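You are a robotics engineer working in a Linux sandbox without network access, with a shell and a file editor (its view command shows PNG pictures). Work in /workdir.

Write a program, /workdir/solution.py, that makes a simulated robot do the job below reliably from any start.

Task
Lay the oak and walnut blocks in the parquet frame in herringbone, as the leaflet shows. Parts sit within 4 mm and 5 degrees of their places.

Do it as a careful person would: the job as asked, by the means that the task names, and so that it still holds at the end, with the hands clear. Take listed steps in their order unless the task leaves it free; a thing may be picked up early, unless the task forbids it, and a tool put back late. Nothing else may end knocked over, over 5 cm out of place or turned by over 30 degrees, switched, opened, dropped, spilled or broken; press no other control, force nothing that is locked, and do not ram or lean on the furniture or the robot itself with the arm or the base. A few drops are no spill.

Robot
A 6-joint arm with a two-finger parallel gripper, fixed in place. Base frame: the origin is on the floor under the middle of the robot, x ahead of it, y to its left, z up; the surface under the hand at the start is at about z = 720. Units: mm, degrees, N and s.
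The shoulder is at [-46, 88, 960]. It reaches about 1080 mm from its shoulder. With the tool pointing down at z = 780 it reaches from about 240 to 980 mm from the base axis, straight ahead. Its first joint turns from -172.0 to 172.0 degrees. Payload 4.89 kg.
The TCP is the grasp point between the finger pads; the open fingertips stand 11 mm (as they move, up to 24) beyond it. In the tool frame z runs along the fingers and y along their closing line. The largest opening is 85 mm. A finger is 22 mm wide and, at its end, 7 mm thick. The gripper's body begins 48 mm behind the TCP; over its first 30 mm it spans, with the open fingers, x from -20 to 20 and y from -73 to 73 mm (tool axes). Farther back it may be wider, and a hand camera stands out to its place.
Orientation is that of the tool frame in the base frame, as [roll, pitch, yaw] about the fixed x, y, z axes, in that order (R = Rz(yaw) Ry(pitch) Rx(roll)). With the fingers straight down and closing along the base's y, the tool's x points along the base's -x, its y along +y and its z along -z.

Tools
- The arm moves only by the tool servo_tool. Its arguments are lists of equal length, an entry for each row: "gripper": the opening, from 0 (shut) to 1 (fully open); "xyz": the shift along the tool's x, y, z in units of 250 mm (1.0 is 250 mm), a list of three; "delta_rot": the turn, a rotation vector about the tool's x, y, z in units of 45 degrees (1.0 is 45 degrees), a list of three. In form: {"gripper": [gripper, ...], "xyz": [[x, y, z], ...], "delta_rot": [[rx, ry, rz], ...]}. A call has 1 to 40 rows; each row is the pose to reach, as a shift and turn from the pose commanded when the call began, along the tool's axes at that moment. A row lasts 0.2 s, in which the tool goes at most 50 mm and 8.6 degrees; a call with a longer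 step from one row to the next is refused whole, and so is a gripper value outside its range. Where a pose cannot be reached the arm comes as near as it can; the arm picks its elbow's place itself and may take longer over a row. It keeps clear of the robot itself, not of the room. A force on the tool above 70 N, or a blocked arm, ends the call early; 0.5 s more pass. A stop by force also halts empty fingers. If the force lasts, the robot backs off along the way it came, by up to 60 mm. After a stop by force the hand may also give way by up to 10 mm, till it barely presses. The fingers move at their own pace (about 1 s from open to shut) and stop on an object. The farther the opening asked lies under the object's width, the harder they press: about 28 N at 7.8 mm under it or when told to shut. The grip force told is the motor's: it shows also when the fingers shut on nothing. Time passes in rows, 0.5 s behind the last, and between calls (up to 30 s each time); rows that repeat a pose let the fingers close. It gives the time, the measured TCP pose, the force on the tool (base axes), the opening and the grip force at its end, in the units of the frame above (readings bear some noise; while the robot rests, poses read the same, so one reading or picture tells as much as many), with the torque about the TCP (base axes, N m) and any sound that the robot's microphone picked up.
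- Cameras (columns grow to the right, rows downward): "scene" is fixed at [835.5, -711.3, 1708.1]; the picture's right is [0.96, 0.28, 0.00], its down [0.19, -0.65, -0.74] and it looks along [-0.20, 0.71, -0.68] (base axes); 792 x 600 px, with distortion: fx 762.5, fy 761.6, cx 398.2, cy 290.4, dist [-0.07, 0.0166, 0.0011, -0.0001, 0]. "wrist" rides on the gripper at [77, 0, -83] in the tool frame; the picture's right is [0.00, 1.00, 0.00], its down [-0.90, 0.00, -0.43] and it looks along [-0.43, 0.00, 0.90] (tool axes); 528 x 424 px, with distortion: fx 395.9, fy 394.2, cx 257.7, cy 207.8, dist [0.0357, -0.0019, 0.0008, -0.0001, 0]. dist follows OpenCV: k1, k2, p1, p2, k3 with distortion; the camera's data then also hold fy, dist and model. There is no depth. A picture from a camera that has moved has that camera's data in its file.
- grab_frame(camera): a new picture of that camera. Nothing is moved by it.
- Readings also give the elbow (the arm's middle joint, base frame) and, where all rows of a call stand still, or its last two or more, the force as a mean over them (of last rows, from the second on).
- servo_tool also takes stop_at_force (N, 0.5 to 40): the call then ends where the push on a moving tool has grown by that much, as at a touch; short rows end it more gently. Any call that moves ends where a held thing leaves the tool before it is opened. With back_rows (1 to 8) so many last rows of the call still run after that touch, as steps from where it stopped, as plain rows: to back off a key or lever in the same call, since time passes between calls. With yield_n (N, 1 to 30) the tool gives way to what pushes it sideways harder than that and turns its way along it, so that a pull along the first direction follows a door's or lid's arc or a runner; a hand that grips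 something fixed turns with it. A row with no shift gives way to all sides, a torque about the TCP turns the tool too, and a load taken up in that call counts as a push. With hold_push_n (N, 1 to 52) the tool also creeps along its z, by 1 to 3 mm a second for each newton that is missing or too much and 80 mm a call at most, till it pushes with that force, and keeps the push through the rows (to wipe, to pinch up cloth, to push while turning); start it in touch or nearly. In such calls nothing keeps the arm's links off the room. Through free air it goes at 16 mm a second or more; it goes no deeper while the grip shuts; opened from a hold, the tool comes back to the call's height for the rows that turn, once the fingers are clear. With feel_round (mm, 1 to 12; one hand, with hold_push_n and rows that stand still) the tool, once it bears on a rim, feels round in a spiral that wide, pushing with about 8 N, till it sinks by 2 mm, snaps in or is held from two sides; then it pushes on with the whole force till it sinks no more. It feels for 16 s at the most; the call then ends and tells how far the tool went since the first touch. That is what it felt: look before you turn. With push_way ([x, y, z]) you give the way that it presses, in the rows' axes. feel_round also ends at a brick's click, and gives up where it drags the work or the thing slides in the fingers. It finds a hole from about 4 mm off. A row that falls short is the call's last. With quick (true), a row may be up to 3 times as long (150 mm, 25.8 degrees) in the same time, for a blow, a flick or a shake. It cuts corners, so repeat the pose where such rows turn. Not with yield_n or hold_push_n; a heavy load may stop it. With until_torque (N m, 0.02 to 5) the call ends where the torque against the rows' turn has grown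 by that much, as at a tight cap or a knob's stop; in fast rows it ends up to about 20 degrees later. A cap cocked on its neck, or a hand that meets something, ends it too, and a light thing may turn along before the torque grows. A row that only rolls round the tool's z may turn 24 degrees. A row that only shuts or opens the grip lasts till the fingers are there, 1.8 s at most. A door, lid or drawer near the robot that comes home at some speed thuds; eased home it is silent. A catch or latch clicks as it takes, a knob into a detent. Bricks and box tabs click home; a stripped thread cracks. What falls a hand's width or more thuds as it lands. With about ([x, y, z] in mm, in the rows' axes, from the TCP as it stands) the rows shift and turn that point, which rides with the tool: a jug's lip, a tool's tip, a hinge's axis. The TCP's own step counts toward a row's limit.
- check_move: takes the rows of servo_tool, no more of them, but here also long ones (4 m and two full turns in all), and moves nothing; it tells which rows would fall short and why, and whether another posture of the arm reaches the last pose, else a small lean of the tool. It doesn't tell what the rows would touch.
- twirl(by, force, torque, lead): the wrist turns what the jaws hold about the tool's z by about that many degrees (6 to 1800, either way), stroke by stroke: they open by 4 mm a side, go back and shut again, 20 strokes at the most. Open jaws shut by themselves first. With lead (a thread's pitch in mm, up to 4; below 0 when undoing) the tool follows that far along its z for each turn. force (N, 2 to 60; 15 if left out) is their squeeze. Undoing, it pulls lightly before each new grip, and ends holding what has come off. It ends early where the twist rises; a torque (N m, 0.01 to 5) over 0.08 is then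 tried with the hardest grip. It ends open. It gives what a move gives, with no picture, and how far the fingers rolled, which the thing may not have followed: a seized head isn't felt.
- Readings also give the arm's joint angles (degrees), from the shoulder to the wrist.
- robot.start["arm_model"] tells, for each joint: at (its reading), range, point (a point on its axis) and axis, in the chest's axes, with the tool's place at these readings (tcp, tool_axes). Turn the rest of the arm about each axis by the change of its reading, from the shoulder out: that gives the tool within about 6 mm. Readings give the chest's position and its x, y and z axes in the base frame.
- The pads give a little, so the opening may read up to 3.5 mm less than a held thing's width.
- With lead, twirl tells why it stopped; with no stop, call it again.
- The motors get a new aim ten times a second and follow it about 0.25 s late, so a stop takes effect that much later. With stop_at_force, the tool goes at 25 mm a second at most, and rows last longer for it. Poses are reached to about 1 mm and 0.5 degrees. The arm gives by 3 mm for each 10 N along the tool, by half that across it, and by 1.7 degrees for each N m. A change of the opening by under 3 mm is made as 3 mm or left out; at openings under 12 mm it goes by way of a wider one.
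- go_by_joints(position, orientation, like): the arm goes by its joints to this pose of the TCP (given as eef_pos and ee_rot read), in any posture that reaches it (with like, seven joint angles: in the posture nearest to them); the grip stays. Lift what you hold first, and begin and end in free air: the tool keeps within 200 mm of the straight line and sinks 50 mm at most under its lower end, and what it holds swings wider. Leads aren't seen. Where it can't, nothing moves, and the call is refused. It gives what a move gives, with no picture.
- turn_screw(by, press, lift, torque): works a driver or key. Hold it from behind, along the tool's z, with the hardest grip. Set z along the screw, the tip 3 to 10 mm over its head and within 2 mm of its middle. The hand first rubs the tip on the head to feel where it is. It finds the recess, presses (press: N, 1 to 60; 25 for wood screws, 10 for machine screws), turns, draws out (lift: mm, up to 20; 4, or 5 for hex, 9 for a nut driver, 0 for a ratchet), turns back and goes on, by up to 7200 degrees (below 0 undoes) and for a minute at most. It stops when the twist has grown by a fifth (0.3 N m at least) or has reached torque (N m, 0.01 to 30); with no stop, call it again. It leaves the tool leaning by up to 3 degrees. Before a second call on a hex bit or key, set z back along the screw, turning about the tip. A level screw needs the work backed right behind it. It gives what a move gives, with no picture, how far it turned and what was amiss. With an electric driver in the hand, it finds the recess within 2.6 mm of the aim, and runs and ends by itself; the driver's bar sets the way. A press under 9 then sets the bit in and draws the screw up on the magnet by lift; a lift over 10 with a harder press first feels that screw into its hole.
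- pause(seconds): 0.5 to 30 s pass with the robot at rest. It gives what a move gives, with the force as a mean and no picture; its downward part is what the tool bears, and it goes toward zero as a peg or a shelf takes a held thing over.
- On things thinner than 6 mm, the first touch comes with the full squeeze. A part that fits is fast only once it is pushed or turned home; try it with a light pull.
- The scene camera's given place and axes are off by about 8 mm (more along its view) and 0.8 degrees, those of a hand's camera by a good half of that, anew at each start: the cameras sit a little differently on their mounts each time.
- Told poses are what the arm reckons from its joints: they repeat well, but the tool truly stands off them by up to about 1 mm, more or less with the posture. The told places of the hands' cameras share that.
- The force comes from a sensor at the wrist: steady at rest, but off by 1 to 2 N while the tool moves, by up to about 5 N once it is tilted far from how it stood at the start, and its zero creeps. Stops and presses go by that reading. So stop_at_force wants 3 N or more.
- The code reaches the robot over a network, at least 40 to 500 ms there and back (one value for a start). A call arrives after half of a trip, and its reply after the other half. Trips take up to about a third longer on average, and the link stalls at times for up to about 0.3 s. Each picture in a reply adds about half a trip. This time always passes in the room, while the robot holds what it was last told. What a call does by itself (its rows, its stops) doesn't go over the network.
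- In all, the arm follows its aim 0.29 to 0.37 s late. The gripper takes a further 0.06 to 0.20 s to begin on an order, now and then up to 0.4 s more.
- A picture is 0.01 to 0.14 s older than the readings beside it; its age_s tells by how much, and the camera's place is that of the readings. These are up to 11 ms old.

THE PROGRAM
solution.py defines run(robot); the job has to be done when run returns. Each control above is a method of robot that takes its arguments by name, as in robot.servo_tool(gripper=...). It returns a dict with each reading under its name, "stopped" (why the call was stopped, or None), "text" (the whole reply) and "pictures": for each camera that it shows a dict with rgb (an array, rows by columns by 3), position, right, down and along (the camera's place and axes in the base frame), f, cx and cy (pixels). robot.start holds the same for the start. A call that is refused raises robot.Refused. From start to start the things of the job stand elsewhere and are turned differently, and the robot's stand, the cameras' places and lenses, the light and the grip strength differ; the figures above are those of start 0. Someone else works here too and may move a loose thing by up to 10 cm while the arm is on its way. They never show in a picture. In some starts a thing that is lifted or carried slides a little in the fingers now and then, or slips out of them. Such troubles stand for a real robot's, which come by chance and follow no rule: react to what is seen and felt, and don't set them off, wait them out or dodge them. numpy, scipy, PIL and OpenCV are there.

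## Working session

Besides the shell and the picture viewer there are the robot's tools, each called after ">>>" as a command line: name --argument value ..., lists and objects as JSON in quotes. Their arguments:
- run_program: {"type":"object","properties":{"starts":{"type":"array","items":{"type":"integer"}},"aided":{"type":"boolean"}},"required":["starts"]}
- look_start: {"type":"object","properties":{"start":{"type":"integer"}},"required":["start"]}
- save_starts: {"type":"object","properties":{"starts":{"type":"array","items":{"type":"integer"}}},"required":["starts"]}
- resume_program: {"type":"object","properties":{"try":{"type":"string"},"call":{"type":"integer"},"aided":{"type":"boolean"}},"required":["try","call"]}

Start 0 reads:
time: 0.0
eef_pos: [253.7, 444.6, 978.4]
ee_rot: [-180.0, 0.0, -179.9]
ft_force: [0.0, 0.0, 0.0]
torque: [0.0, 0.0, 0.0]
grip_width: 85.2
grasp_force: 0.1
joint angles: [50.4, 1.4, 0.0, 113.4, 114.8, 90.0, 50.4]
elbow: [60.9, 11.9, 1384.9]
chest position: [0.1, -0.0, 960.0]
chest axes: [[1.0, 0.0002, 0.0], [-0.0002, 1.0, 0.0], [0.0, 0.0, 1.0]]
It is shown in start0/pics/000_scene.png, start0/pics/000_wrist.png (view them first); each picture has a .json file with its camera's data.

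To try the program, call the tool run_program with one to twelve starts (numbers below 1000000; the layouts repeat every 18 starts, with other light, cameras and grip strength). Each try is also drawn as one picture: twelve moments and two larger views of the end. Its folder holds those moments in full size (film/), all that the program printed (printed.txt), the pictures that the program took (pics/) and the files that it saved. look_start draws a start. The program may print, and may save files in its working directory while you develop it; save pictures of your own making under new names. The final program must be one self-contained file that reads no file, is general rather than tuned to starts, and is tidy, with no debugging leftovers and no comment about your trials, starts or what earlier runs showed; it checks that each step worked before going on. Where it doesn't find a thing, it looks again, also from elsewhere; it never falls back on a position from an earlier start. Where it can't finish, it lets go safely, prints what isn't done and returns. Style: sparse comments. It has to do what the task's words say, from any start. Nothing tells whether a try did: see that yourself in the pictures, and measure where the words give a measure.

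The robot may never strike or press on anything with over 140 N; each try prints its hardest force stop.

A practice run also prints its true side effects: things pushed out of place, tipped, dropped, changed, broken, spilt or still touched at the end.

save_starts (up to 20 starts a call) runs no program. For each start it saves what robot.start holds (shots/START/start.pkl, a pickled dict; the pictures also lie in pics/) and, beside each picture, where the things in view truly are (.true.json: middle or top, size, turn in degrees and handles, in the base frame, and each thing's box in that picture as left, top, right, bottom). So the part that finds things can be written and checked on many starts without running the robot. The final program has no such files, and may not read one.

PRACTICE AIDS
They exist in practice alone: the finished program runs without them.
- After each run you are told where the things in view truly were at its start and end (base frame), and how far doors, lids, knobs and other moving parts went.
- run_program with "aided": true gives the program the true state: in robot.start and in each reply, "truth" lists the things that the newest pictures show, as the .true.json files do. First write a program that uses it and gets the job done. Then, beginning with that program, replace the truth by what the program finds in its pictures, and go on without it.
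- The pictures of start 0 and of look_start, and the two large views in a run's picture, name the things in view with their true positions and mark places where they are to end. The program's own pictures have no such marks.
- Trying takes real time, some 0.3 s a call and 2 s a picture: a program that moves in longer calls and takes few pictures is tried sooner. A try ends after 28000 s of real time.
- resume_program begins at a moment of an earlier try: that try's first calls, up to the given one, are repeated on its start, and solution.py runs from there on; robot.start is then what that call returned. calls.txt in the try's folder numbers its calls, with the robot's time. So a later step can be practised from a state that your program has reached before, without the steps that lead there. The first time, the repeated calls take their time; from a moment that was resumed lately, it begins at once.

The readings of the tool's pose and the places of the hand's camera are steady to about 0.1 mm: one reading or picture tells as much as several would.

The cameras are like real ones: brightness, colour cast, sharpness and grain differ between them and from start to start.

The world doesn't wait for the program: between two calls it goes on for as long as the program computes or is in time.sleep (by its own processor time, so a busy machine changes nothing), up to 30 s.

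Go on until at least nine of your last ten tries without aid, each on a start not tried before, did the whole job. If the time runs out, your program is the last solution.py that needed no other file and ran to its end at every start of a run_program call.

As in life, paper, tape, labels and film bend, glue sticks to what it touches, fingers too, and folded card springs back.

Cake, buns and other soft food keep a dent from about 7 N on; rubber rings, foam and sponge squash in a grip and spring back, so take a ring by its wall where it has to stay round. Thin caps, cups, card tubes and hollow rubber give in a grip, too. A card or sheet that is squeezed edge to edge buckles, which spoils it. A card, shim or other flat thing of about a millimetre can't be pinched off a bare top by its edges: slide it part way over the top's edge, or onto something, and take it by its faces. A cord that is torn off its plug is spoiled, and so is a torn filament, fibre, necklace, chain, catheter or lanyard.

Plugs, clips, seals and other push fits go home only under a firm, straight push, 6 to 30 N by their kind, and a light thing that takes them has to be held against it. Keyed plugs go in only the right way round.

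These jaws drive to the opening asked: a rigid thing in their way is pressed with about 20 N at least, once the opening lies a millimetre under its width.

```bash
cd /workdir; ls -laR . | head -50; cat start0/pics/*.json
```

```text
.:
total 16
drwxr-xr-x  4 agent agent 4096 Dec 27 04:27 .
drwxr-xr-x 22 root  root  4096 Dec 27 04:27 ..
drwxr-xr-x  2 agent agent 4096 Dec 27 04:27 pics
drwxr-xr-x  3 agent agent 4096 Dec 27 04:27 start0

./pics:
total 8
drwxr-xr-x 2 agent agent 4096 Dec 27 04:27 .
drwxr-xr-x 4 agent agent 4096 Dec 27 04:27 ..

./start0:
total 12
drwxr-xr-x 3 agent agent 4096 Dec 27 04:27 .
drwxr-xr-x 4 agent agent 4096 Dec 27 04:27 ..
drwxr-xr-x 2 agent agent 4096 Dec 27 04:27 pics

./start0/pics:
total 968
drwxr-xr-x 2 agent agent   4096 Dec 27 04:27 .
drwxr-xr-x 3 agent agent   4096 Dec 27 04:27 ..
-rw-r--r-- 1 agent agent    272 Jan  1  1970 000_scene.json
-rw-r--r-- 1 agent agent 643687 Jan  1  1970 000_scene.png
-rw-r--r-- 1 agent agent    272 Jan  1  1970 000_wrist.json
-rw-r--r-- 1 agent agent 325904 Jan  1  1970 000_wrist.png
{"position": [835.5, -711.3, 1708.1], "right": [0.9611, 0.2761, 0.0], "down": [0.1864, -0.6489, -0.7377], "along": [-0.2037, 0.709, -0.6751], "f": 762.5, "cx": 398.2, "cy": 290.4, "fy": 761.6, "dist": [-0.07, 0.0166, 0.0011, -0.0001, 0], "model": "radial", "age_s": 0.051}{"position": [177.1, 443.6, 1061.3], "right": [-0.0016, 1.0, 0.0008], "down": [0.9032, 0.0012, 0.4293], "along": [0.4292, 0.0014, -0.9032], "f": 395.9, "cx": 257.7, "cy": 207.8, "fy": 394.2, "dist": [0.0357, -0.0019, 0.0008, -0.0001, 0], "model": "radial", "age_s": 0.035}
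```

View /workdir/start0/pics/000_scene.png

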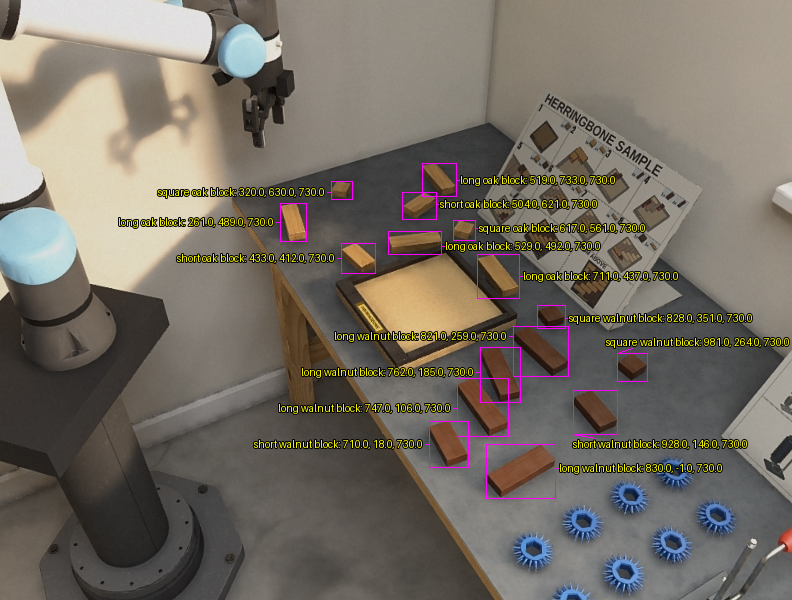

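View /workdir/start0/pics/000_wrist.png

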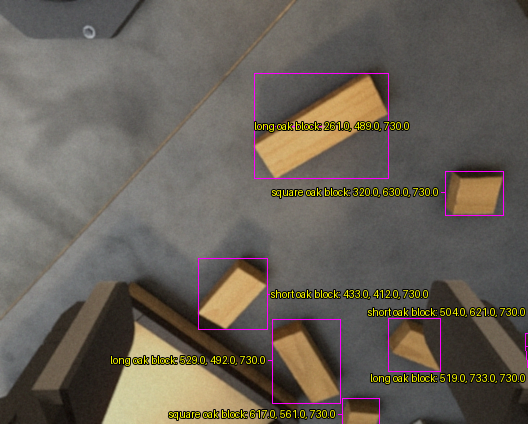

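>>> save_starts --starts '[0,1,2,3,4,5,6,7,8,9,10,11,12,13,14,15,16,17]'

```text
shots/0: start.pkl, pics/000_scene.true.json, pics/000_wrist.true.json
shots/1: start.pkl, pics/000_scene.true.json, pics/000_wrist.true.json
shots/2: start.pkl, pics/000_scene.true.json, pics/000_wrist.true.json
shots/3: start.pkl, pics/000_scene.true.json, pics/000_wrist.true.json
shots/4: start.pkl, pics/000_scene.true.json, pics/000_wrist.true.json
shots/5: start.pkl, pics/000_scene.true.json, pics/000_wrist.true.json
shots/6: start.pkl, pics/000_scene.true.json, pics/000_wrist.true.json
shots/7: start.pkl, pics/000_scene.true.json, pics/000_wrist.true.json
shots/8: start.pkl, pics/000_scene.true.json, pics/000_wrist.true.json
shots/9: start.pkl, pics/000_scene.true.json, pics/000_wrist.true.json
shots/10: start.pkl, pics/000_scene.true.json, pics/000_wrist.true.json
shots/11: start.pkl, pics/000_scene.true.json, pics/000_wrist.true.json
shots/12: start.pkl, pics/000_scene.true.json, pics/000_wrist.true.json
shots/13: start.pkl, pics/000_scene.true.json, pics/000_wrist.true.json
shots/14: start.pkl, pics/000_scene.true.json, pics/000_wrist.true.json
shots/15: start.pkl, pics/000_scene.true.json, pics/000_wrist.true.json
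shots/16: start.pkl, pics/000_scene.true.json, pics/000_wrist.true.json
shots/17: start.pkl, pics/000_scene.true.json, pics/000_wrist.true.json
```

```bash
cd /workdir; nproc; free -g; python3 -c "import cv2, scipy, numpy, sys; print(cv2.__version__, scipy.__version__, numpy.__version__, sys.version)"; pip list 2>/dev/null
```

```text
2
               total        used        free      shared  buff/cache   available
Mem:               3           0           3           0           0           3
Swap:              0           0           0
4.12.0 1.16.1 2.3.5 3.13.15 (main, Aug  5 2026, 12:25:43) [GCC 15.3.0]
```

```bash
cd /workdir; ls -R shots/0; cat shots/0/pics/000_scene.true.json; python3 -c "
import pickle
s=pickle.load(open('shots/0/start.pkl','rb'))
for k,v in s.items():
    if k=='pictures':
        for c,p in v.items(): print(c,{a:(b if a!='rgb' else b.shape) for a,b in p.items()})
    else: print(k,repr(v))
"
```

```text
shots/0:
pics
start.pkl

shots/0/pics:
000_scene.json
000_scene.png
000_scene.true.json
000_wrist.json
000_wrist.png
000_wrist.true.json
{"time_s": 0.0, "things": [{"name": "short oak block", "centre": [433.0, 412.0, 730.0], "size": [70.0, 35.0, 20.0], "yaw": 143.0, "tilt": 0, "foot_top_z": [720.0, 740.0], "box": [341, 243, 375, 273]}, {"name": "square oak block", "centre": [320.0, 630.0, 730.0], "size": [35.0, 35.0, 20.0], "yaw": -88.0, "tilt": 0, "foot_top_z": [720.0, 740.0], "box": [331, 181, 352, 199]}, {"name": "long walnut block", "centre": [747.0, 106.0, 730.0], "size": [105.0, 35.0, 20.0], "yaw": -48.0, "tilt": 0, "foot_top_z": [720.0, 740.0], "box": [457, 378, 508, 436]}, {"name": "long walnut block", "centre": [830.0, -1.0, 730.0], "size": [105.0, 35.0, 20.0], "yaw": 49.0, "tilt": 0, "foot_top_z": [720.0, 740.0], "box": [486, 444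, 555, 498]}, {"name": "long walnut block", "centre": [762.0, 185.0, 730.0], "size": [105.0, 35.0, 20.0], "yaw": -60.0, "tilt": 0, "foot_top_z": [720.0, 740.0], "box": [480, 347, 520, 402]}, {"name": "short walnut block", "centre": [710.0, 18.0, 730.0], "size": [70.0, 35.0, 20.0], "yaw": -52.0, "tilt": 0, "foot_top_z": [720.0, 740.0], "box": [429, 421, 468, 467]}, {"name": "square walnut block", "centre": [981.0, 264.0, 730.0], "size": [35.0, 35.0, 20.0], "yaw": 141.0, "tilt": 0, "foot_top_z": [720.0, 740.0], "box": [617, 353, 647, 381]}, {"name": "square oak block", "centre": [617.0, 561.0, 730.0], "size": [35.0, 35.0, 20.0], "yaw": 83.0, "tilt": 0, "foot_top_z": [720.0, 740.0], "box": [453, 220, 475, 240]}, {"name": "short oak block", "centre": [504.0, 621.0, 730.0], "size": [70.0, 35.0, 20.0], "yaw": -116.0, "tilt": 0, "foot_top_z": [720.0, 740.0], "box": [402, 192, 436, 219]}, {"name": "long oak block", "centre": [261.0, 489.0, 730.0], "size": [105.0, 35.0, 20.0], "yaw": -58.0, "tilt": 0, "foot_top_z": [720.0, 740.0], "box": [280, 203, 306, 241]}, {"name": "long oak block", "centre": [519.0, 733.0, 730.0], "size": [105.0, 35.0, 20.0], "yaw": -50.0, "tilt": 0, "foot_top_z": [720.0, 740.0], "box": [422, 163, 456, 196]}, {"name": "long oak block", "centre": [711.0, 437.0, 730.0], "size": [105.0, 35.0, 20.0], "yaw": 129.0, "tilt": 0, "foot_top_z": [720.0, 740.0], "box": [477, 254, 519, 298]}, {"name": "long oak block", "centre": [529.0, 492.0, 730.0], "size": [105.0, 35.0, 20.0], "yaw": -153.0, "tilt": 0, "foot_top_z": [720.0, 740.0], "box": [388, 231, 441, 254]}, {"name": "square walnut block", "centre": [828.0, 351.0, 730.0], "size": [35.0, 35.0, 20.0], "yaw": -51.0, "tilt": 0, "foot_top_z": [720.0, 740.0], "box": [537, 305, 565, 328]}, {"name": "short walnut block", "centre":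 [928.0, 146.0, 730.0], "size": [70.0, 35.0, 20.0], "yaw": -48.0, "tilt": 0, "foot_top_z": [720.0, 740.0], "box": [573, 390, 617, 434]}, {"name": "long walnut block", "centre": [821.0, 259.0, 730.0], "size": [105.0, 35.0, 20.0], "yaw": -40.0, "tilt": 0, "foot_top_z": [720.0, 740.0], "box": [513, 326, 568, 376]}]}stopped None
text 'time: 0.0\neef_pos: [253.7, 444.6, 978.4]\nee_rot: [-180.0, 0.0, -179.9]\nft_force: [0.0, 0.0, 0.0]\ntorque: [0.0, 0.0, 0.0]\ngrip_width: 85.2\ngrasp_force: 0.1\njoint angles: [50.4, 1.4, 0.0, 113.4, 114.8, 90.0, 50.4]\nelbow: [60.9, 11.9, 1384.9]\nchest position: [0.1, -0.0, 960.0]\nchest axes: [[1.0, 0.0002, 0.0], [-0.0002, 1.0, 0.0], [0.0, 0.0, 1.0]]'
time 0.0
eef_pos [253.7, 444.6, 978.4]
ee_rot [-180.0, 0.0, -179.9]
ft_force [0.0, 0.0, 0.0]
torque [0.0, 0.0, 0.0]
grip_width 85.2
grasp_force 0.1
joint angles [50.4, 1.4, 0.0, 113.4, 114.8, 90.0, 50.4]
elbow [60.9, 11.9, 1384.9]
chest position [0.1, -0.0, 960.0]
chest axes [[1.0, 0.0002, 0.0], [-0.0002, 1.0, 0.0], [0.0, 0.0, 1.0]]
scene {'position': array([ 835.5, -711.3, 1708.1]), 'right': array([0.9611, 0.2761, 0.    ]), 'down': array([ 0.1864, -0.6489, -0.7377]), 'along': array([-0.2037,  0.709 , -0.6751]), 'f': 762.5, 'cx': 398.2, 'cy': 290.4, 'fy': 761.6, 'dist': array([-0.07  ,  0.0166,  0.0011, -0.0001,  0.    ]), 'model': 'radial', 'age_s': 0.051, 'rgb': (600, 792, 3)}
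wrist {'position': array([ 177.1,  443.6, 1061.3]), 'right': array([-1.6e-03,  1.0e+00,  8.0e-04]), 'down': array([0.9032, 0.0012, 0.4293]), 'along': array([ 0.4292,  0.0014, -0.9032]), 'f': 395.9, 'cx': 257.7, 'cy': 207.8, 'fy': 394.2, 'dist': array([ 0.0357, -0.0019,  0.0008, -0.0001,  0.    ]), 'model': 'radial', 'age_s': 0.035, 'rgb': (424, 528, 3)}
arm_model {'at': [50.4, 1.36, 0.0, 113.44, 114.85, 89.98, 50.36], 'range': [[-170.0, 170.0], [-95.0, 112.0], [0.0, 0.0], [2.0, 164.0], [-66.0, 273.0], [-170.0, 170.0], [-175.0, 175.0]], 'point': [[60.0, 0.0, 0.0], [-46.3, 88.0, 0.0], [-46.3, 88.0, 0.0], [61.0, 12.2, 424.9], [287.9, 286.4, 260.4], [190.0, 367.4, 260.4], [253.7, 444.5, 160.5]], 'axis': [[0.0, 0.0, 1.0], [-0.7705, 0.6374, 0.0], [0.0, 0.0, 0.0], [-0.7705, 0.6374, 0.0], [0.7705, -0.6374, 0.0], [-0.6374, -0.7705, -0.0007], [0.0002, 0.0008, -1.0]], 'slides': [False, False, False, False, False, False, False], 'tcp': [253.8, 444.6, 18.4], 'tool_axes': [[-1.0, -0.0008, -0.0002], [-0.0008, 1.0, 0.0008], [0.0002, 0.0008, -1.0]]}
```

```bash
cd /workdir; mkdir -p v; python3 -c "
import pickle,cv2,numpy as np
ims=[pickle.load(open(f'shots/{i}/start.pkl','rb'))['pictures']['scene']['rgb'] for i in range(18)]
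print([i.shape for i in ims])
for g in range(3):
    t=[cv2.resize(i,(792,600)) for i in ims[g*6:g*6+6]]
    cv2.imwrite(f'v/sc{g}.png',np.vstack([np.hstack(t[0:2]),np.hstack(t[2:4]),np.hstack(t[4:6])])[:,:,::-1])
c=ims[0][80:345,460:720]
cv2.imwrite('v/leaf0.png',cv2.resize(c,None,fx=4,fy=4,interpolation=cv2.INTER_CUBIC)[:,:,::-1])
"
```

```text
[(600, 792, 3), (600, 792, 3), (600, 792, 3), (600, 792, 3), (600, 792, 3), (600, 792, 3), (600, 792, 3), (600, 792, 3), (600, 792, 3), (600, 792, 3), (600, 792, 3), (600, 792, 3), (600, 792, 3), (600, 792, 3), (600, 792, 3), (600, 792, 3), (600, 792, 3), (600, 792, 3)]
```

View /workdir/v/sc0.png

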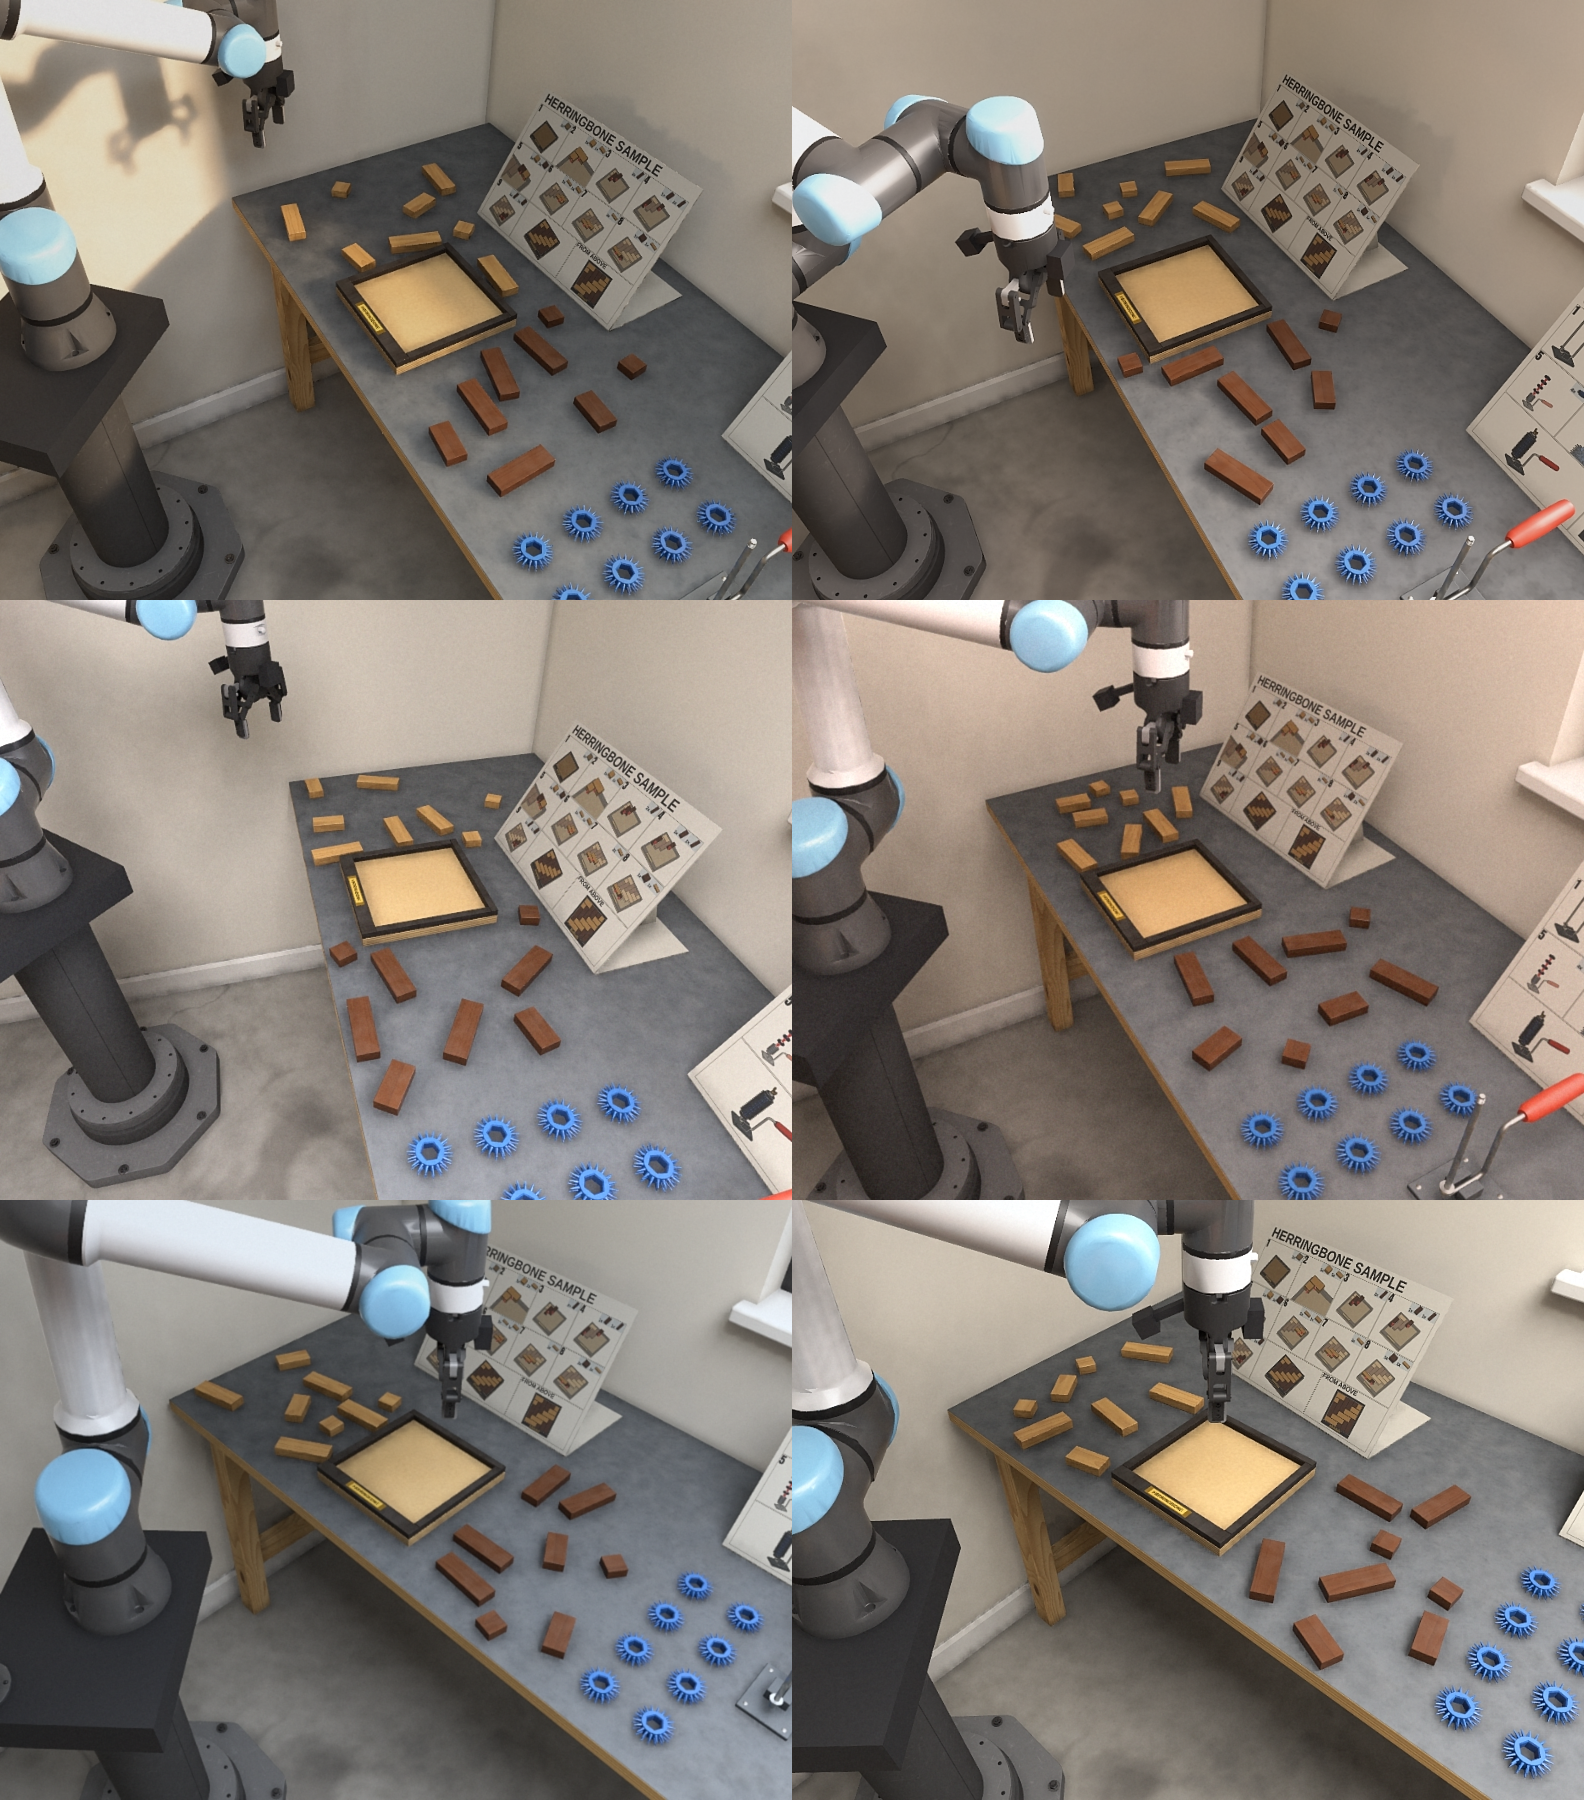

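View /workdir/v/sc1.png

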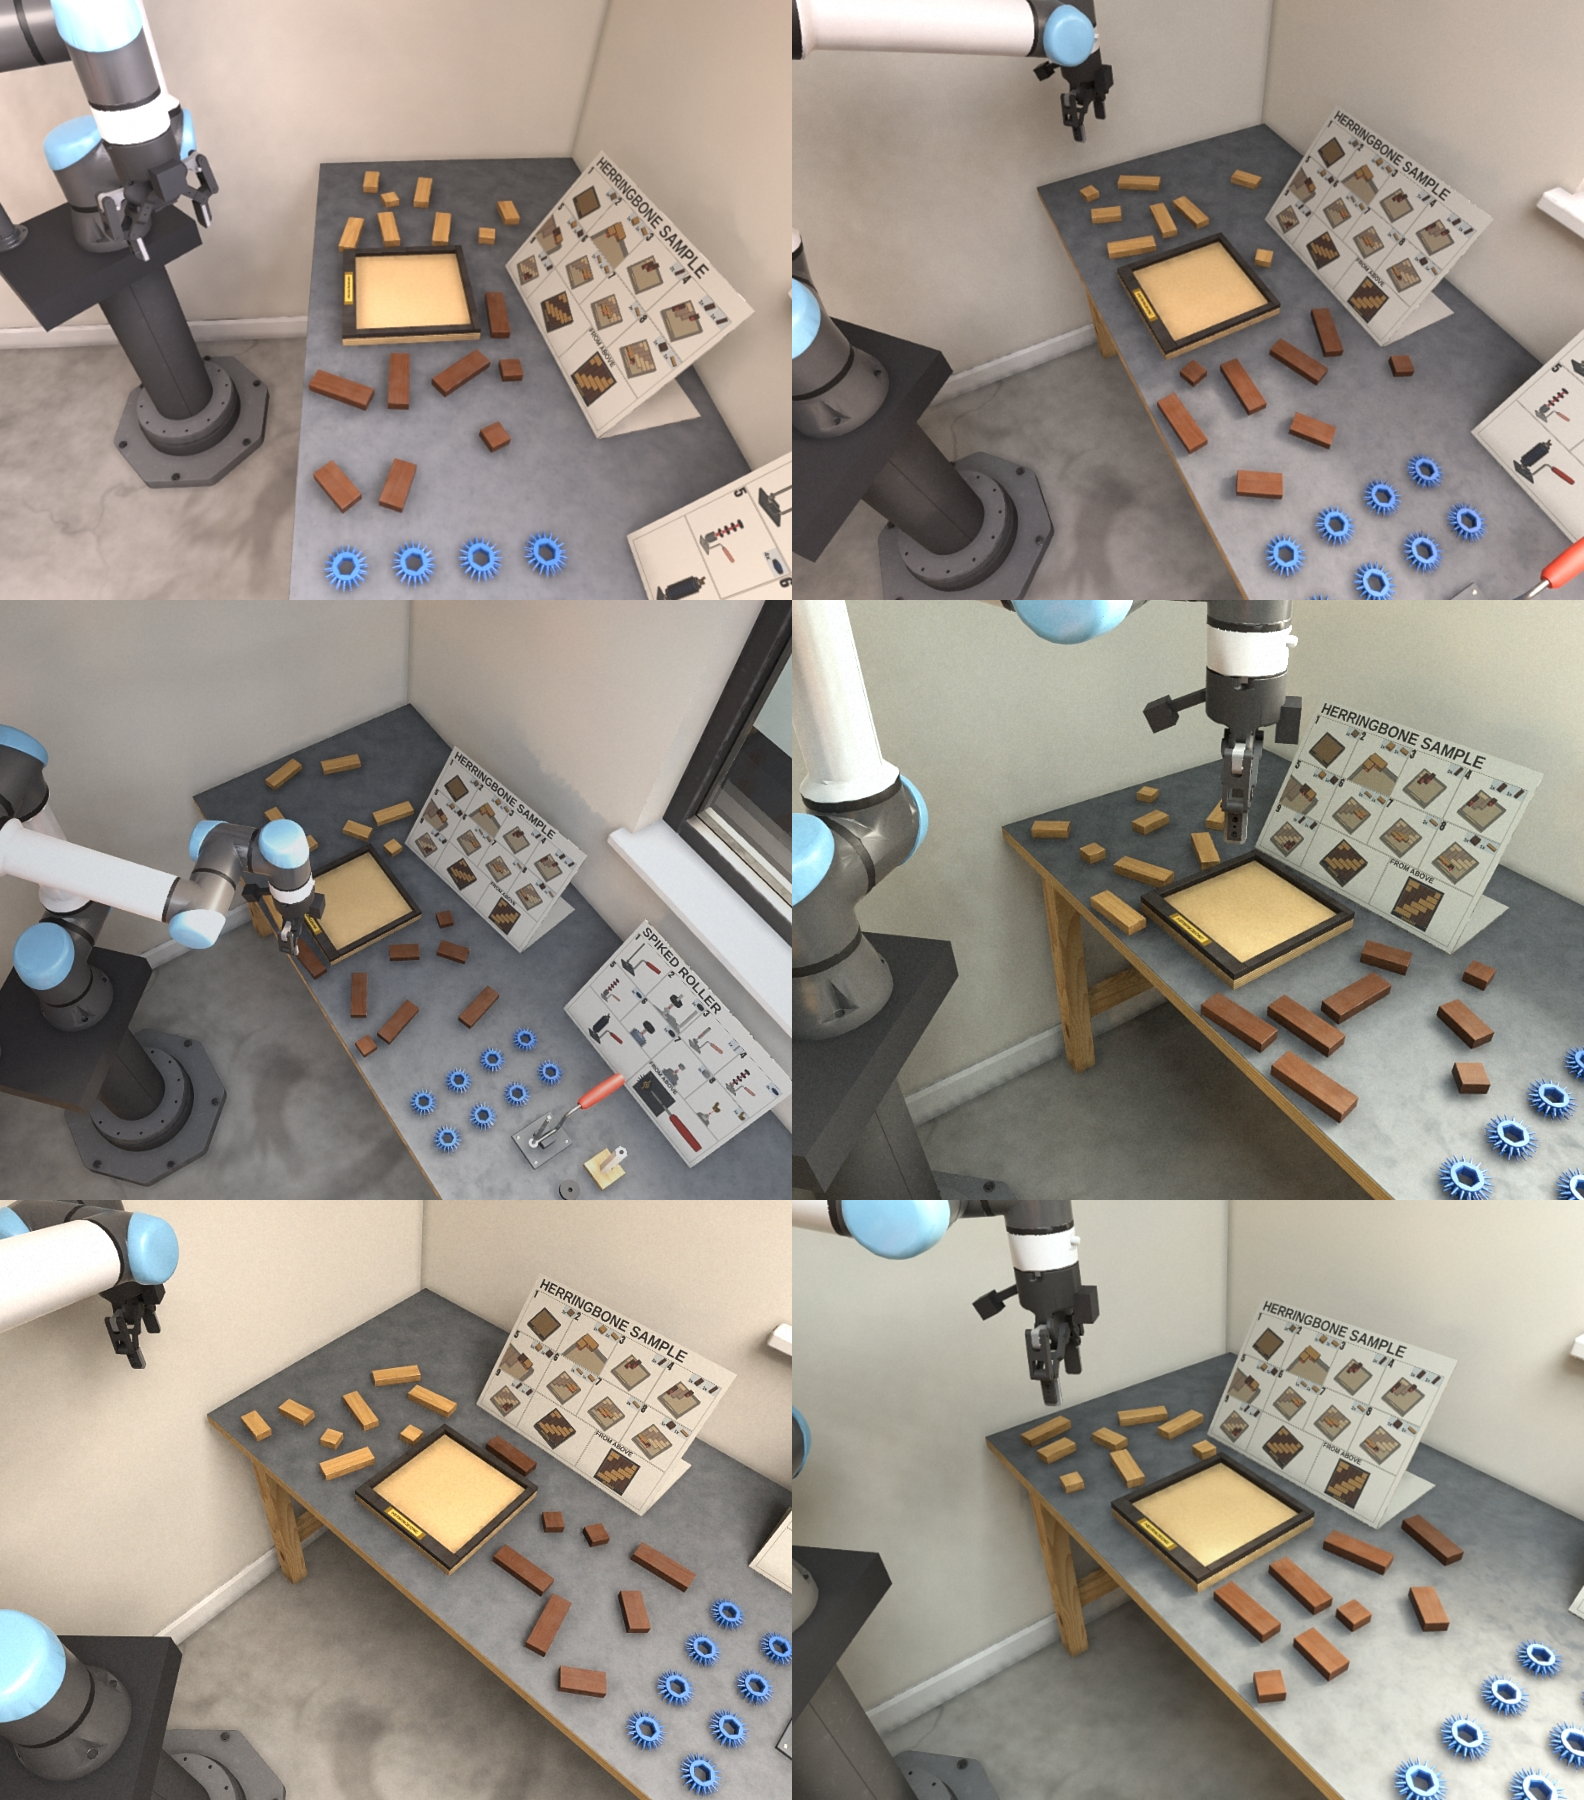

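View /workdir/v/sc2.png

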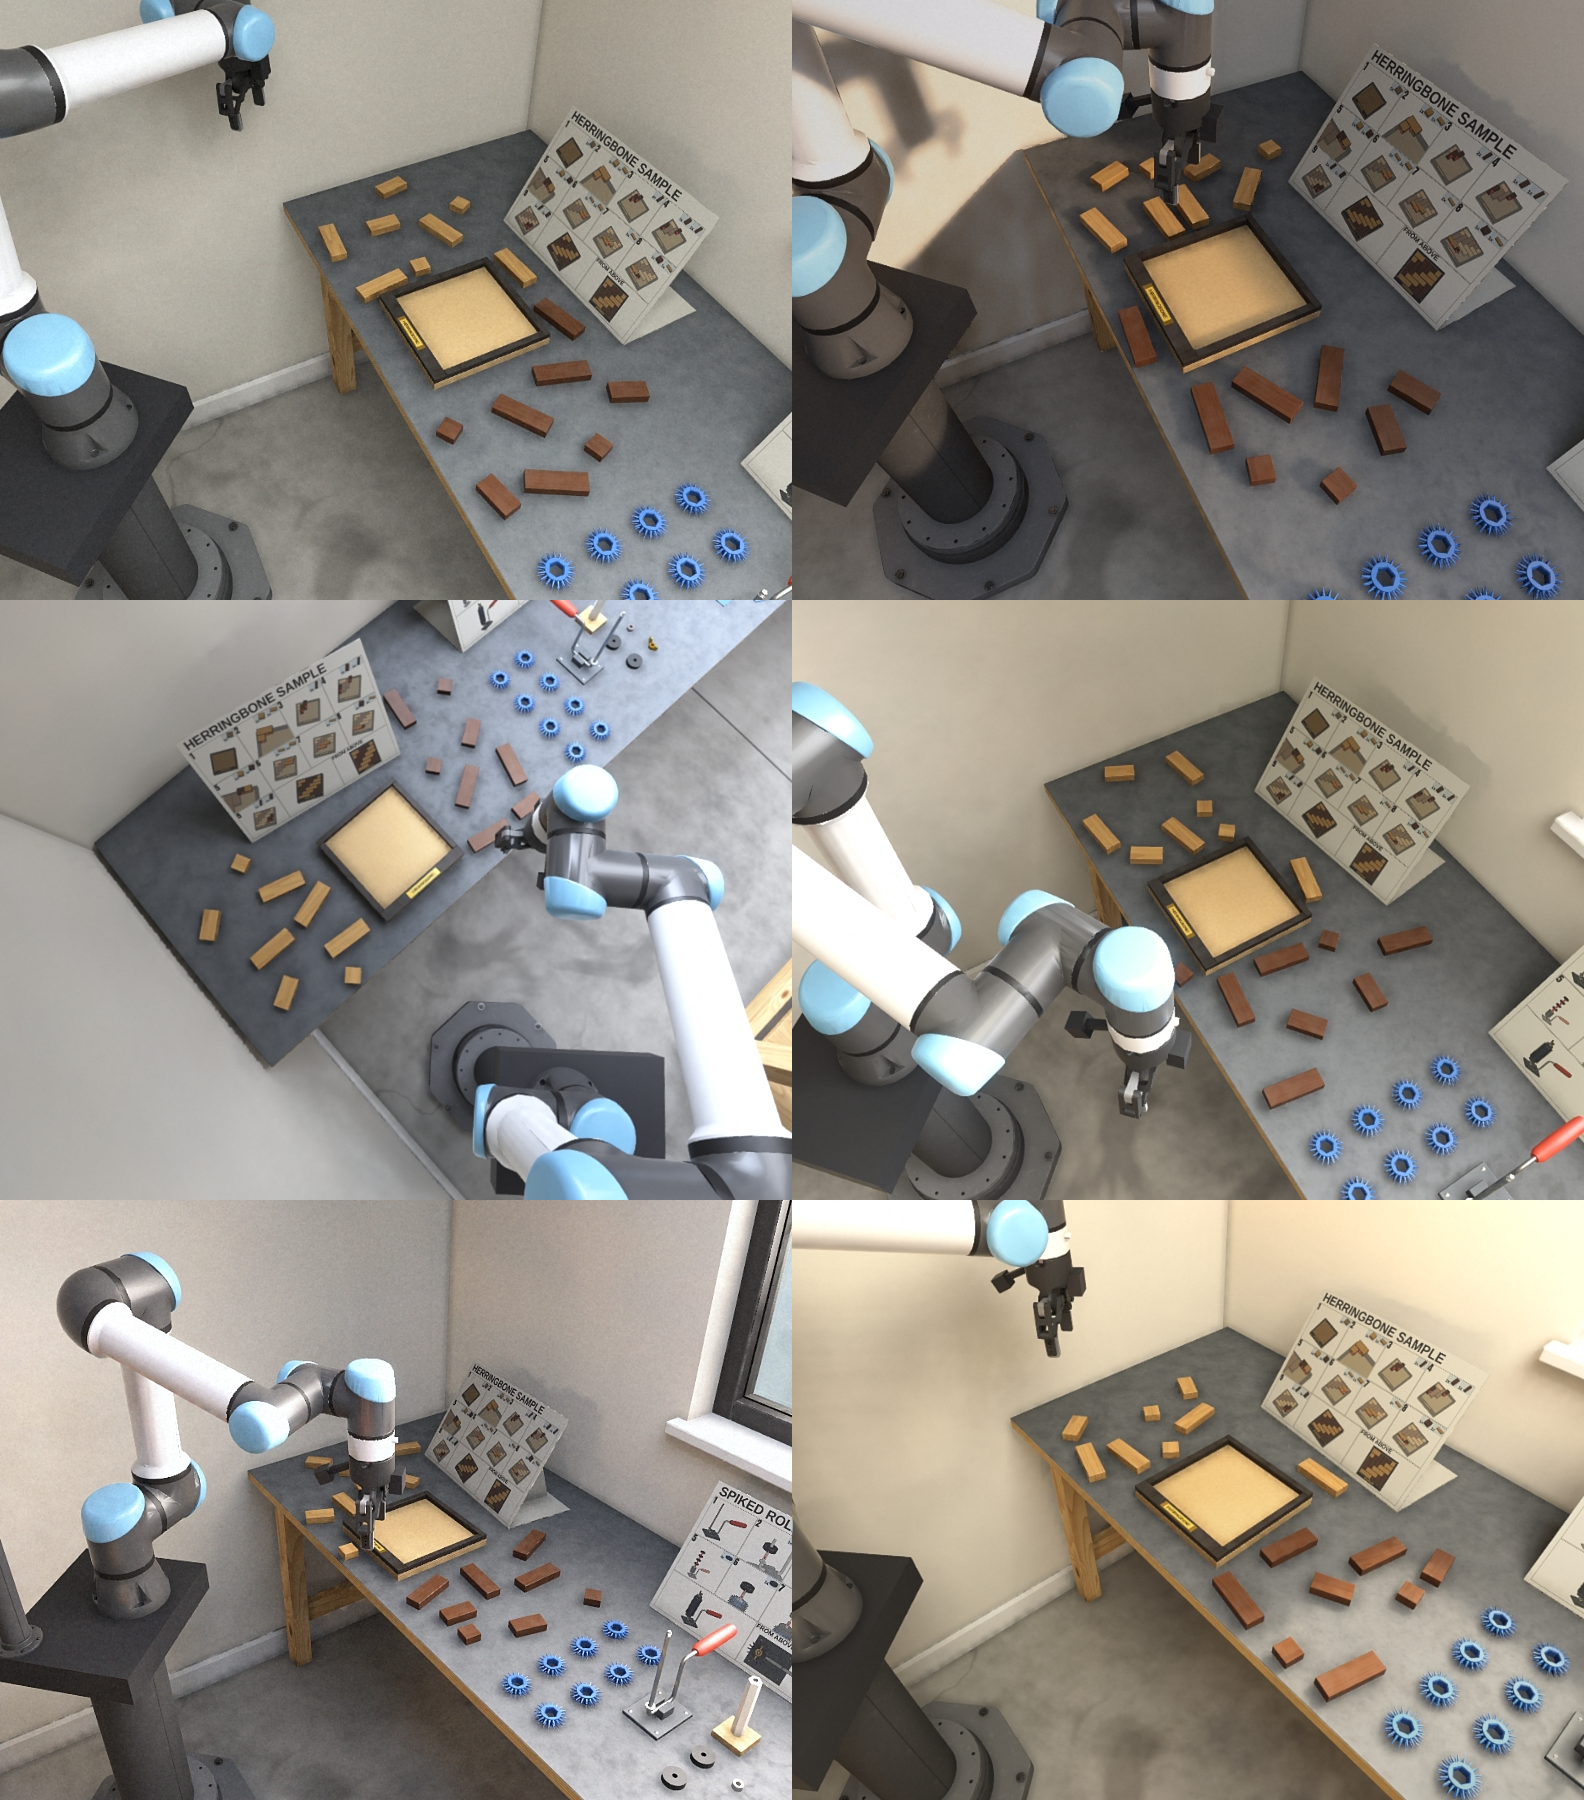

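View /workdir/v/leaf0.png

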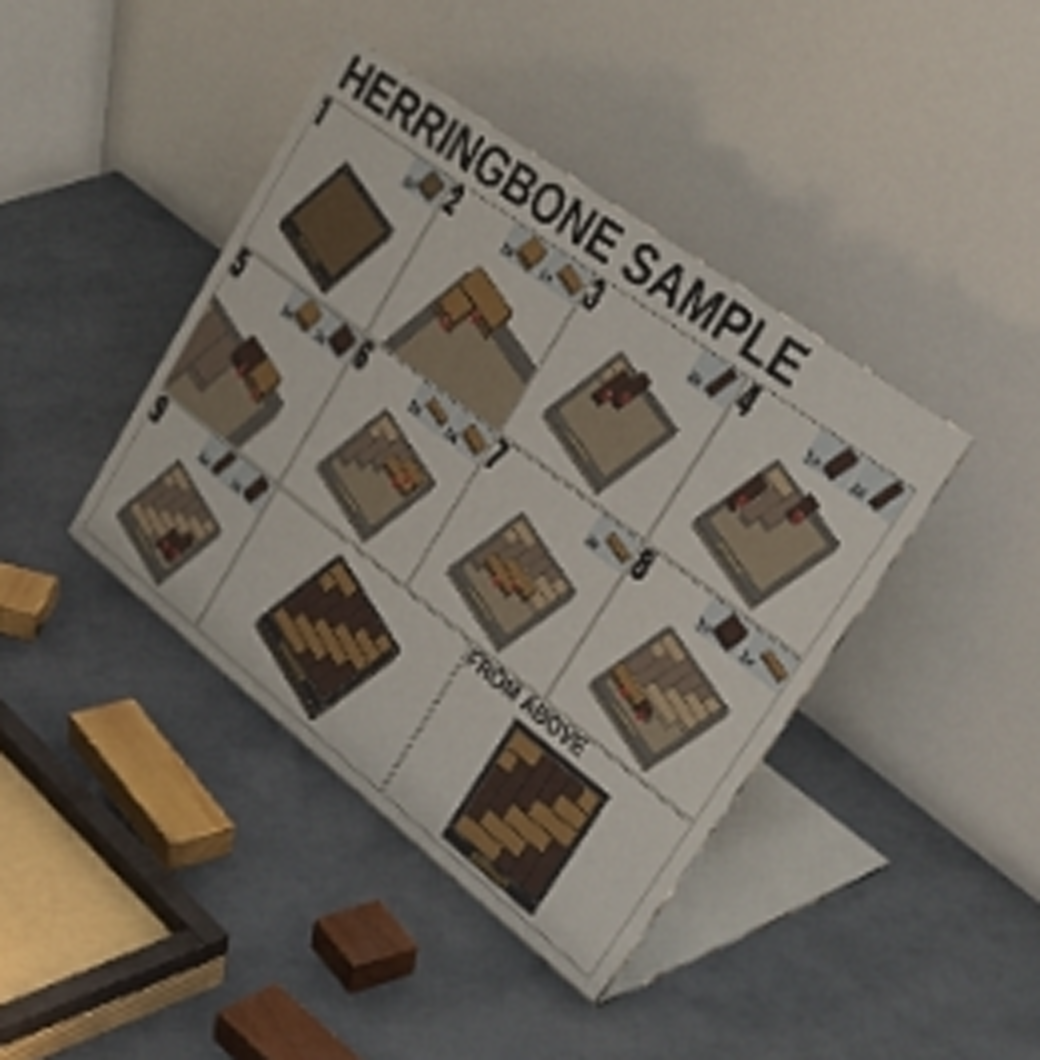

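```bash
cd /workdir; cat > lib0.py <<'E'
import pickle,json,numpy as np,cv2
def load(i): return pickle.load(open(f'shots/{i}/start.pkl','rb'))
def truth(i): return json.load(open(f'shots/{i}/pics/000_scene.true.json'))['things']
def KK(p): return np.array([[p['f'],0,p['cx']],[0,p.get('fy',p['f']),p['cy']],[0,0,1.]])
def ray(p,uv):
    n=cv2.undistortPoints(np.array(uv,float).reshape(-1,1,2),KK(p),np.array(p['dist'],float)).reshape(-1,2)
    return n[:,:1]*np.array(p['right'])+n[:,1:]*np.array(p['down'])+np.array(p['along'])
def onz(p,uv,z):
    r=ray(p,uv);o=np.array(p['position']);return o+r*((z-o[2])/r[:,2:])
E
python3 -c "
from lib0 import *
p=load(0)['pictures']['scene']
print(onz(p,[(478,213),(610,330),(682,296),(233,200),(490,123),(398,374)],720))
print(onz(p,[(337,283),(450,240),(516,315),(398,362)],745))
for z in (880,900,920,940): print(onz(p,[(548,92),(703,189)],z))
for i in range(18):
    s=load(i);t=truth(i)
    print(i,s['eef_pos'],s['ee_rot'],s['chest position'],s['joint angles'],len(t),set(x['foot_top_z'][0] for x in t), max(round(np.hypot(*x['centre'][:2])) for x in t), min(round(np.hypot(*x['centre'][:2])) for x in t))
    w=s['pictures']['wrist'];print('    ',w['f'],w['rgb'].shape,w['position']-np.array(s['eef_pos']),w['along'])
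"
```

```text
[[ 634.71270625  612.83193191  720.        ]
 [ 938.62156165  330.31235459  720.        ]
 [1066.18230366  462.07169248  720.        ]
 [ 103.22195625  511.13498479  720.        ]
 [ 587.3668583   997.79931653  720.        ]
 [ 595.72583443  122.00730648  720.        ]]
[[427.88260519 288.16329718 745.        ]
 [603.73142588 474.05734709 745.        ]
 [768.06850992 295.62177864 745.        ]
 [594.33250034 126.87062246 745.        ]]
[[ 728.26937392  896.01801444  880.        ]
 [1066.06279874  595.86770875  880.        ]]
[[ 730.85917289  857.19859614  900.        ]
 [1060.49432154  564.29742234  900.        ]]
[[ 733.44897185  818.37917785  920.        ]
 [1054.92584433  532.72713593  920.        ]]
[[ 736.03877081  779.55975956  940.        ]
 [1049.35736712  501.15684952  940.        ]]
0 [253.7, 444.6, 978.4] [-180.0, 0.0, -179.9] [0.1, -0.0, 960.0] [50.4, 1.4, 0.0, 113.4, 114.8, 90.0, 50.4] 16 {720.0} 1016 554
     395.9 (424, 528, 3) [-76.6  -1.   82.9] [ 0.4292  0.0014 -0.9032]
1 [558.8, 45.3, 1021.4] [-180.0, -0.1, 179.9] [-0.1, -0.2, 960.1] [-10.3, 1.4, 0.0, 106.7, 107.9, 90.0, -10.3] 16 {720.0} 1012 635
     395.9 (424, 528, 3) [-75.9   0.6  82.9] [ 4.292e-01 -9.000e-04 -9.032e-01]
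2 [293.6, 415.6, 1002.2] [179.9, 0.0, 179.9] [0.0, -0.0, 960.0] [44.3, -1.2, 0.0, 112.2, 111.1, 89.9, 44.4] 16 {720.0} 1029 618
     395.9 (424, 528, 3) [-76.4   0.9  82.8] [ 0.4293  0.0019 -0.9032]
3 [527.1, 216.8, 1065.3] [179.9, 0.0, -180.0] [-0.1, 0.0, 959.9] [9.8, 1.7, 0.0, 99.7, 101.4, 90.0, 9.8] 16 {720.0} 953 503
     395.9 (424, 528, 3) [-76.3  -0.7  83. ] [ 4.312e-01  6.000e-04 -9.023e-01]
4 [536.4, 204.5, 1022.6] [180.0, 0.0, 179.9] [-0.0, 0.0, 960.0] [8.3, 3.7, 0.0, 104.1, 107.7, 90.0, 8.3] 16 {720.0} 856 501
     395.9 (424, 528, 3) [-76.3  -0.5  82.5] [ 4.304e-01  1.000e-04 -9.027e-01]
5 [544.1, 133.5, 1003.3] [-180.0, 0.0, -179.9] [-0.0, 0.1, 960.0] [0.0, 2.4, 0.0, 108.4, 110.7, 90.0, -0.1] 16 {720.0} 942 475
     395.9 (424, 528, 3) [-77.7  -0.1  82.8] [ 4.292e-01 -5.000e-04 -9.032e-01]
6 [491.4, -48.1, 1038.1] [-179.9, 0.0, -179.9] [0.1, 0.2, 959.9] [-24.3, -8.9, 0.0, 113.7, 104.8, 90.0, -24.4] 16 {720.0} 920 534
     395.9 (424, 528, 3) [-77.   -1.4  82.8] [ 4.308e-01 -9.000e-04 -9.024e-01]
7 [263.7, 586.1, 997.6] [179.9, 0.0, -180.0] [0.1, -0.0, 960.1] [58.3, 18.3, 0.0, 90.1, 108.5, 90.0, 58.3] 16 {720.0} 1018 614
     395.9 (424, 528, 3) [-75.9   0.1  82.6] [ 4.308e-01  4.000e-04 -9.025e-01]
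8 [539.8, 150.7, 1042.8] [179.9, 0.0, -179.9] [0.2, -0.0, 960.0] [1.9, 0.8, 0.0, 104.0, 104.8, 89.9, 1.9] 16 {720.0} 947 529
     395.9 (424, 528, 3) [-77.7  -1.   82.6] [ 0.4314  0.0024 -0.9021]
9 [554.2, 82.6, 1060.7] [-180.0, 0.1, -179.9] [-0.2, -0.2, 960.0] [-6.0, -0.1, 0.0, 102.2, 102.2, 90.0, -6.1] 16 {720.0} 947 478
     395.9 (424, 528, 3) [-76.4  -0.5  82.5] [ 0.4303  0.0022 -0.9027]
10 [97.0, 523.1, 1035.8] [180.0, 0.0, 180.0] [-0.1, 0.1, 959.9] [71.1, 4.0, 0.0, 101.7, 105.7, 90.0, 71.1] 16 {720.0} 1014 669
     395.9 (424, 528, 3) [-77.    0.7  82.9] [ 4.300e-01 -9.000e-04 -9.028e-01]
11 [448.0, 231.8, 1035.5] [-180.0, 0.1, -180.0] [0.0, -0.0, 960.0] [13.6, -6.3, 0.0, 111.9, 105.7, 90.0, 13.6] 16 {720.0} 1047 557
     395.9 (424, 528, 3) [-76.1  -0.1  82.4] [ 4.323e-01  8.000e-04 -9.017e-01]
12 [101.2, 571.4, 1070.3] [-180.0, 0.0, -180.0] [0.0, -0.4, 959.8] [72.3, 9.6, 0.0, 90.2, 99.8, 90.0, 72.3] 16 {720.0} 986 649
     395.9 (424, 528, 3) [-77.   -1.1  82.9] [ 0.4307 -0.0011 -0.9024]
13 [461.6, 307.7, 967.1] [180.0, -0.1, -180.0] [-0.2, -0.1, 960.1] [22.0, 5.0, 0.0, 111.4, 116.3, 90.0, 22.1] 16 {720.0} 891 463
     395.9 (424, 528, 3) [-76.7  -1.2  83. ] [ 0.4294  0.0011 -0.9031]
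14 [548.4, 114.3, 969.8] [-180.0, 0.0, 179.9] [-0.1, -0.2, 960.1] [-2.3, 4.2, 0.0, 111.8, 116.0, 90.0, -2.2] 16 {720.0} 1062 541
     395.9 (424, 528, 3) [-77.7   0.2  82.6] [ 4.313e-01 -4.000e-04 -9.022e-01]
15 [560.3, -17.5, 1053.8] [-179.9, 0.0, -180.0] [-0.0, -0.0, 959.8] [-17.5, 0.1, 0.0, 103.1, 103.1, 90.1, -17.4] 16 {720.0} 1048 593
     395.9 (424, 528, 3) [-74.6  -0.4  78.8] [ 0.4295 -0.003  -0.9031]
16 [560.3, -5.0, 1031.3] [-180.0, 0.0, -180.0] [0.1, 0.1, 960.2] [-16.1, 0.9, 0.0, 105.7, 106.5, 90.0, -16.1] 16 {720.0} 1012 533
     395.9 (424, 528, 3) [-76.   -0.4  83. ] [ 4.296e-01  5.000e-04 -9.030e-01]
17 [368.5, 450.9, 1027.9] [-180.0, -0.1, 180.0] [0.1, 0.0, 960.1] [41.4, 7.3, 0.0, 99.2, 106.5, 90.0, 41.4] 16 {720.0} 1078 604
     395.9 (424, 528, 3) [-77.9  -0.1  82.6] [ 4.302e-01 -5.000e-04 -9.027e-01]
```

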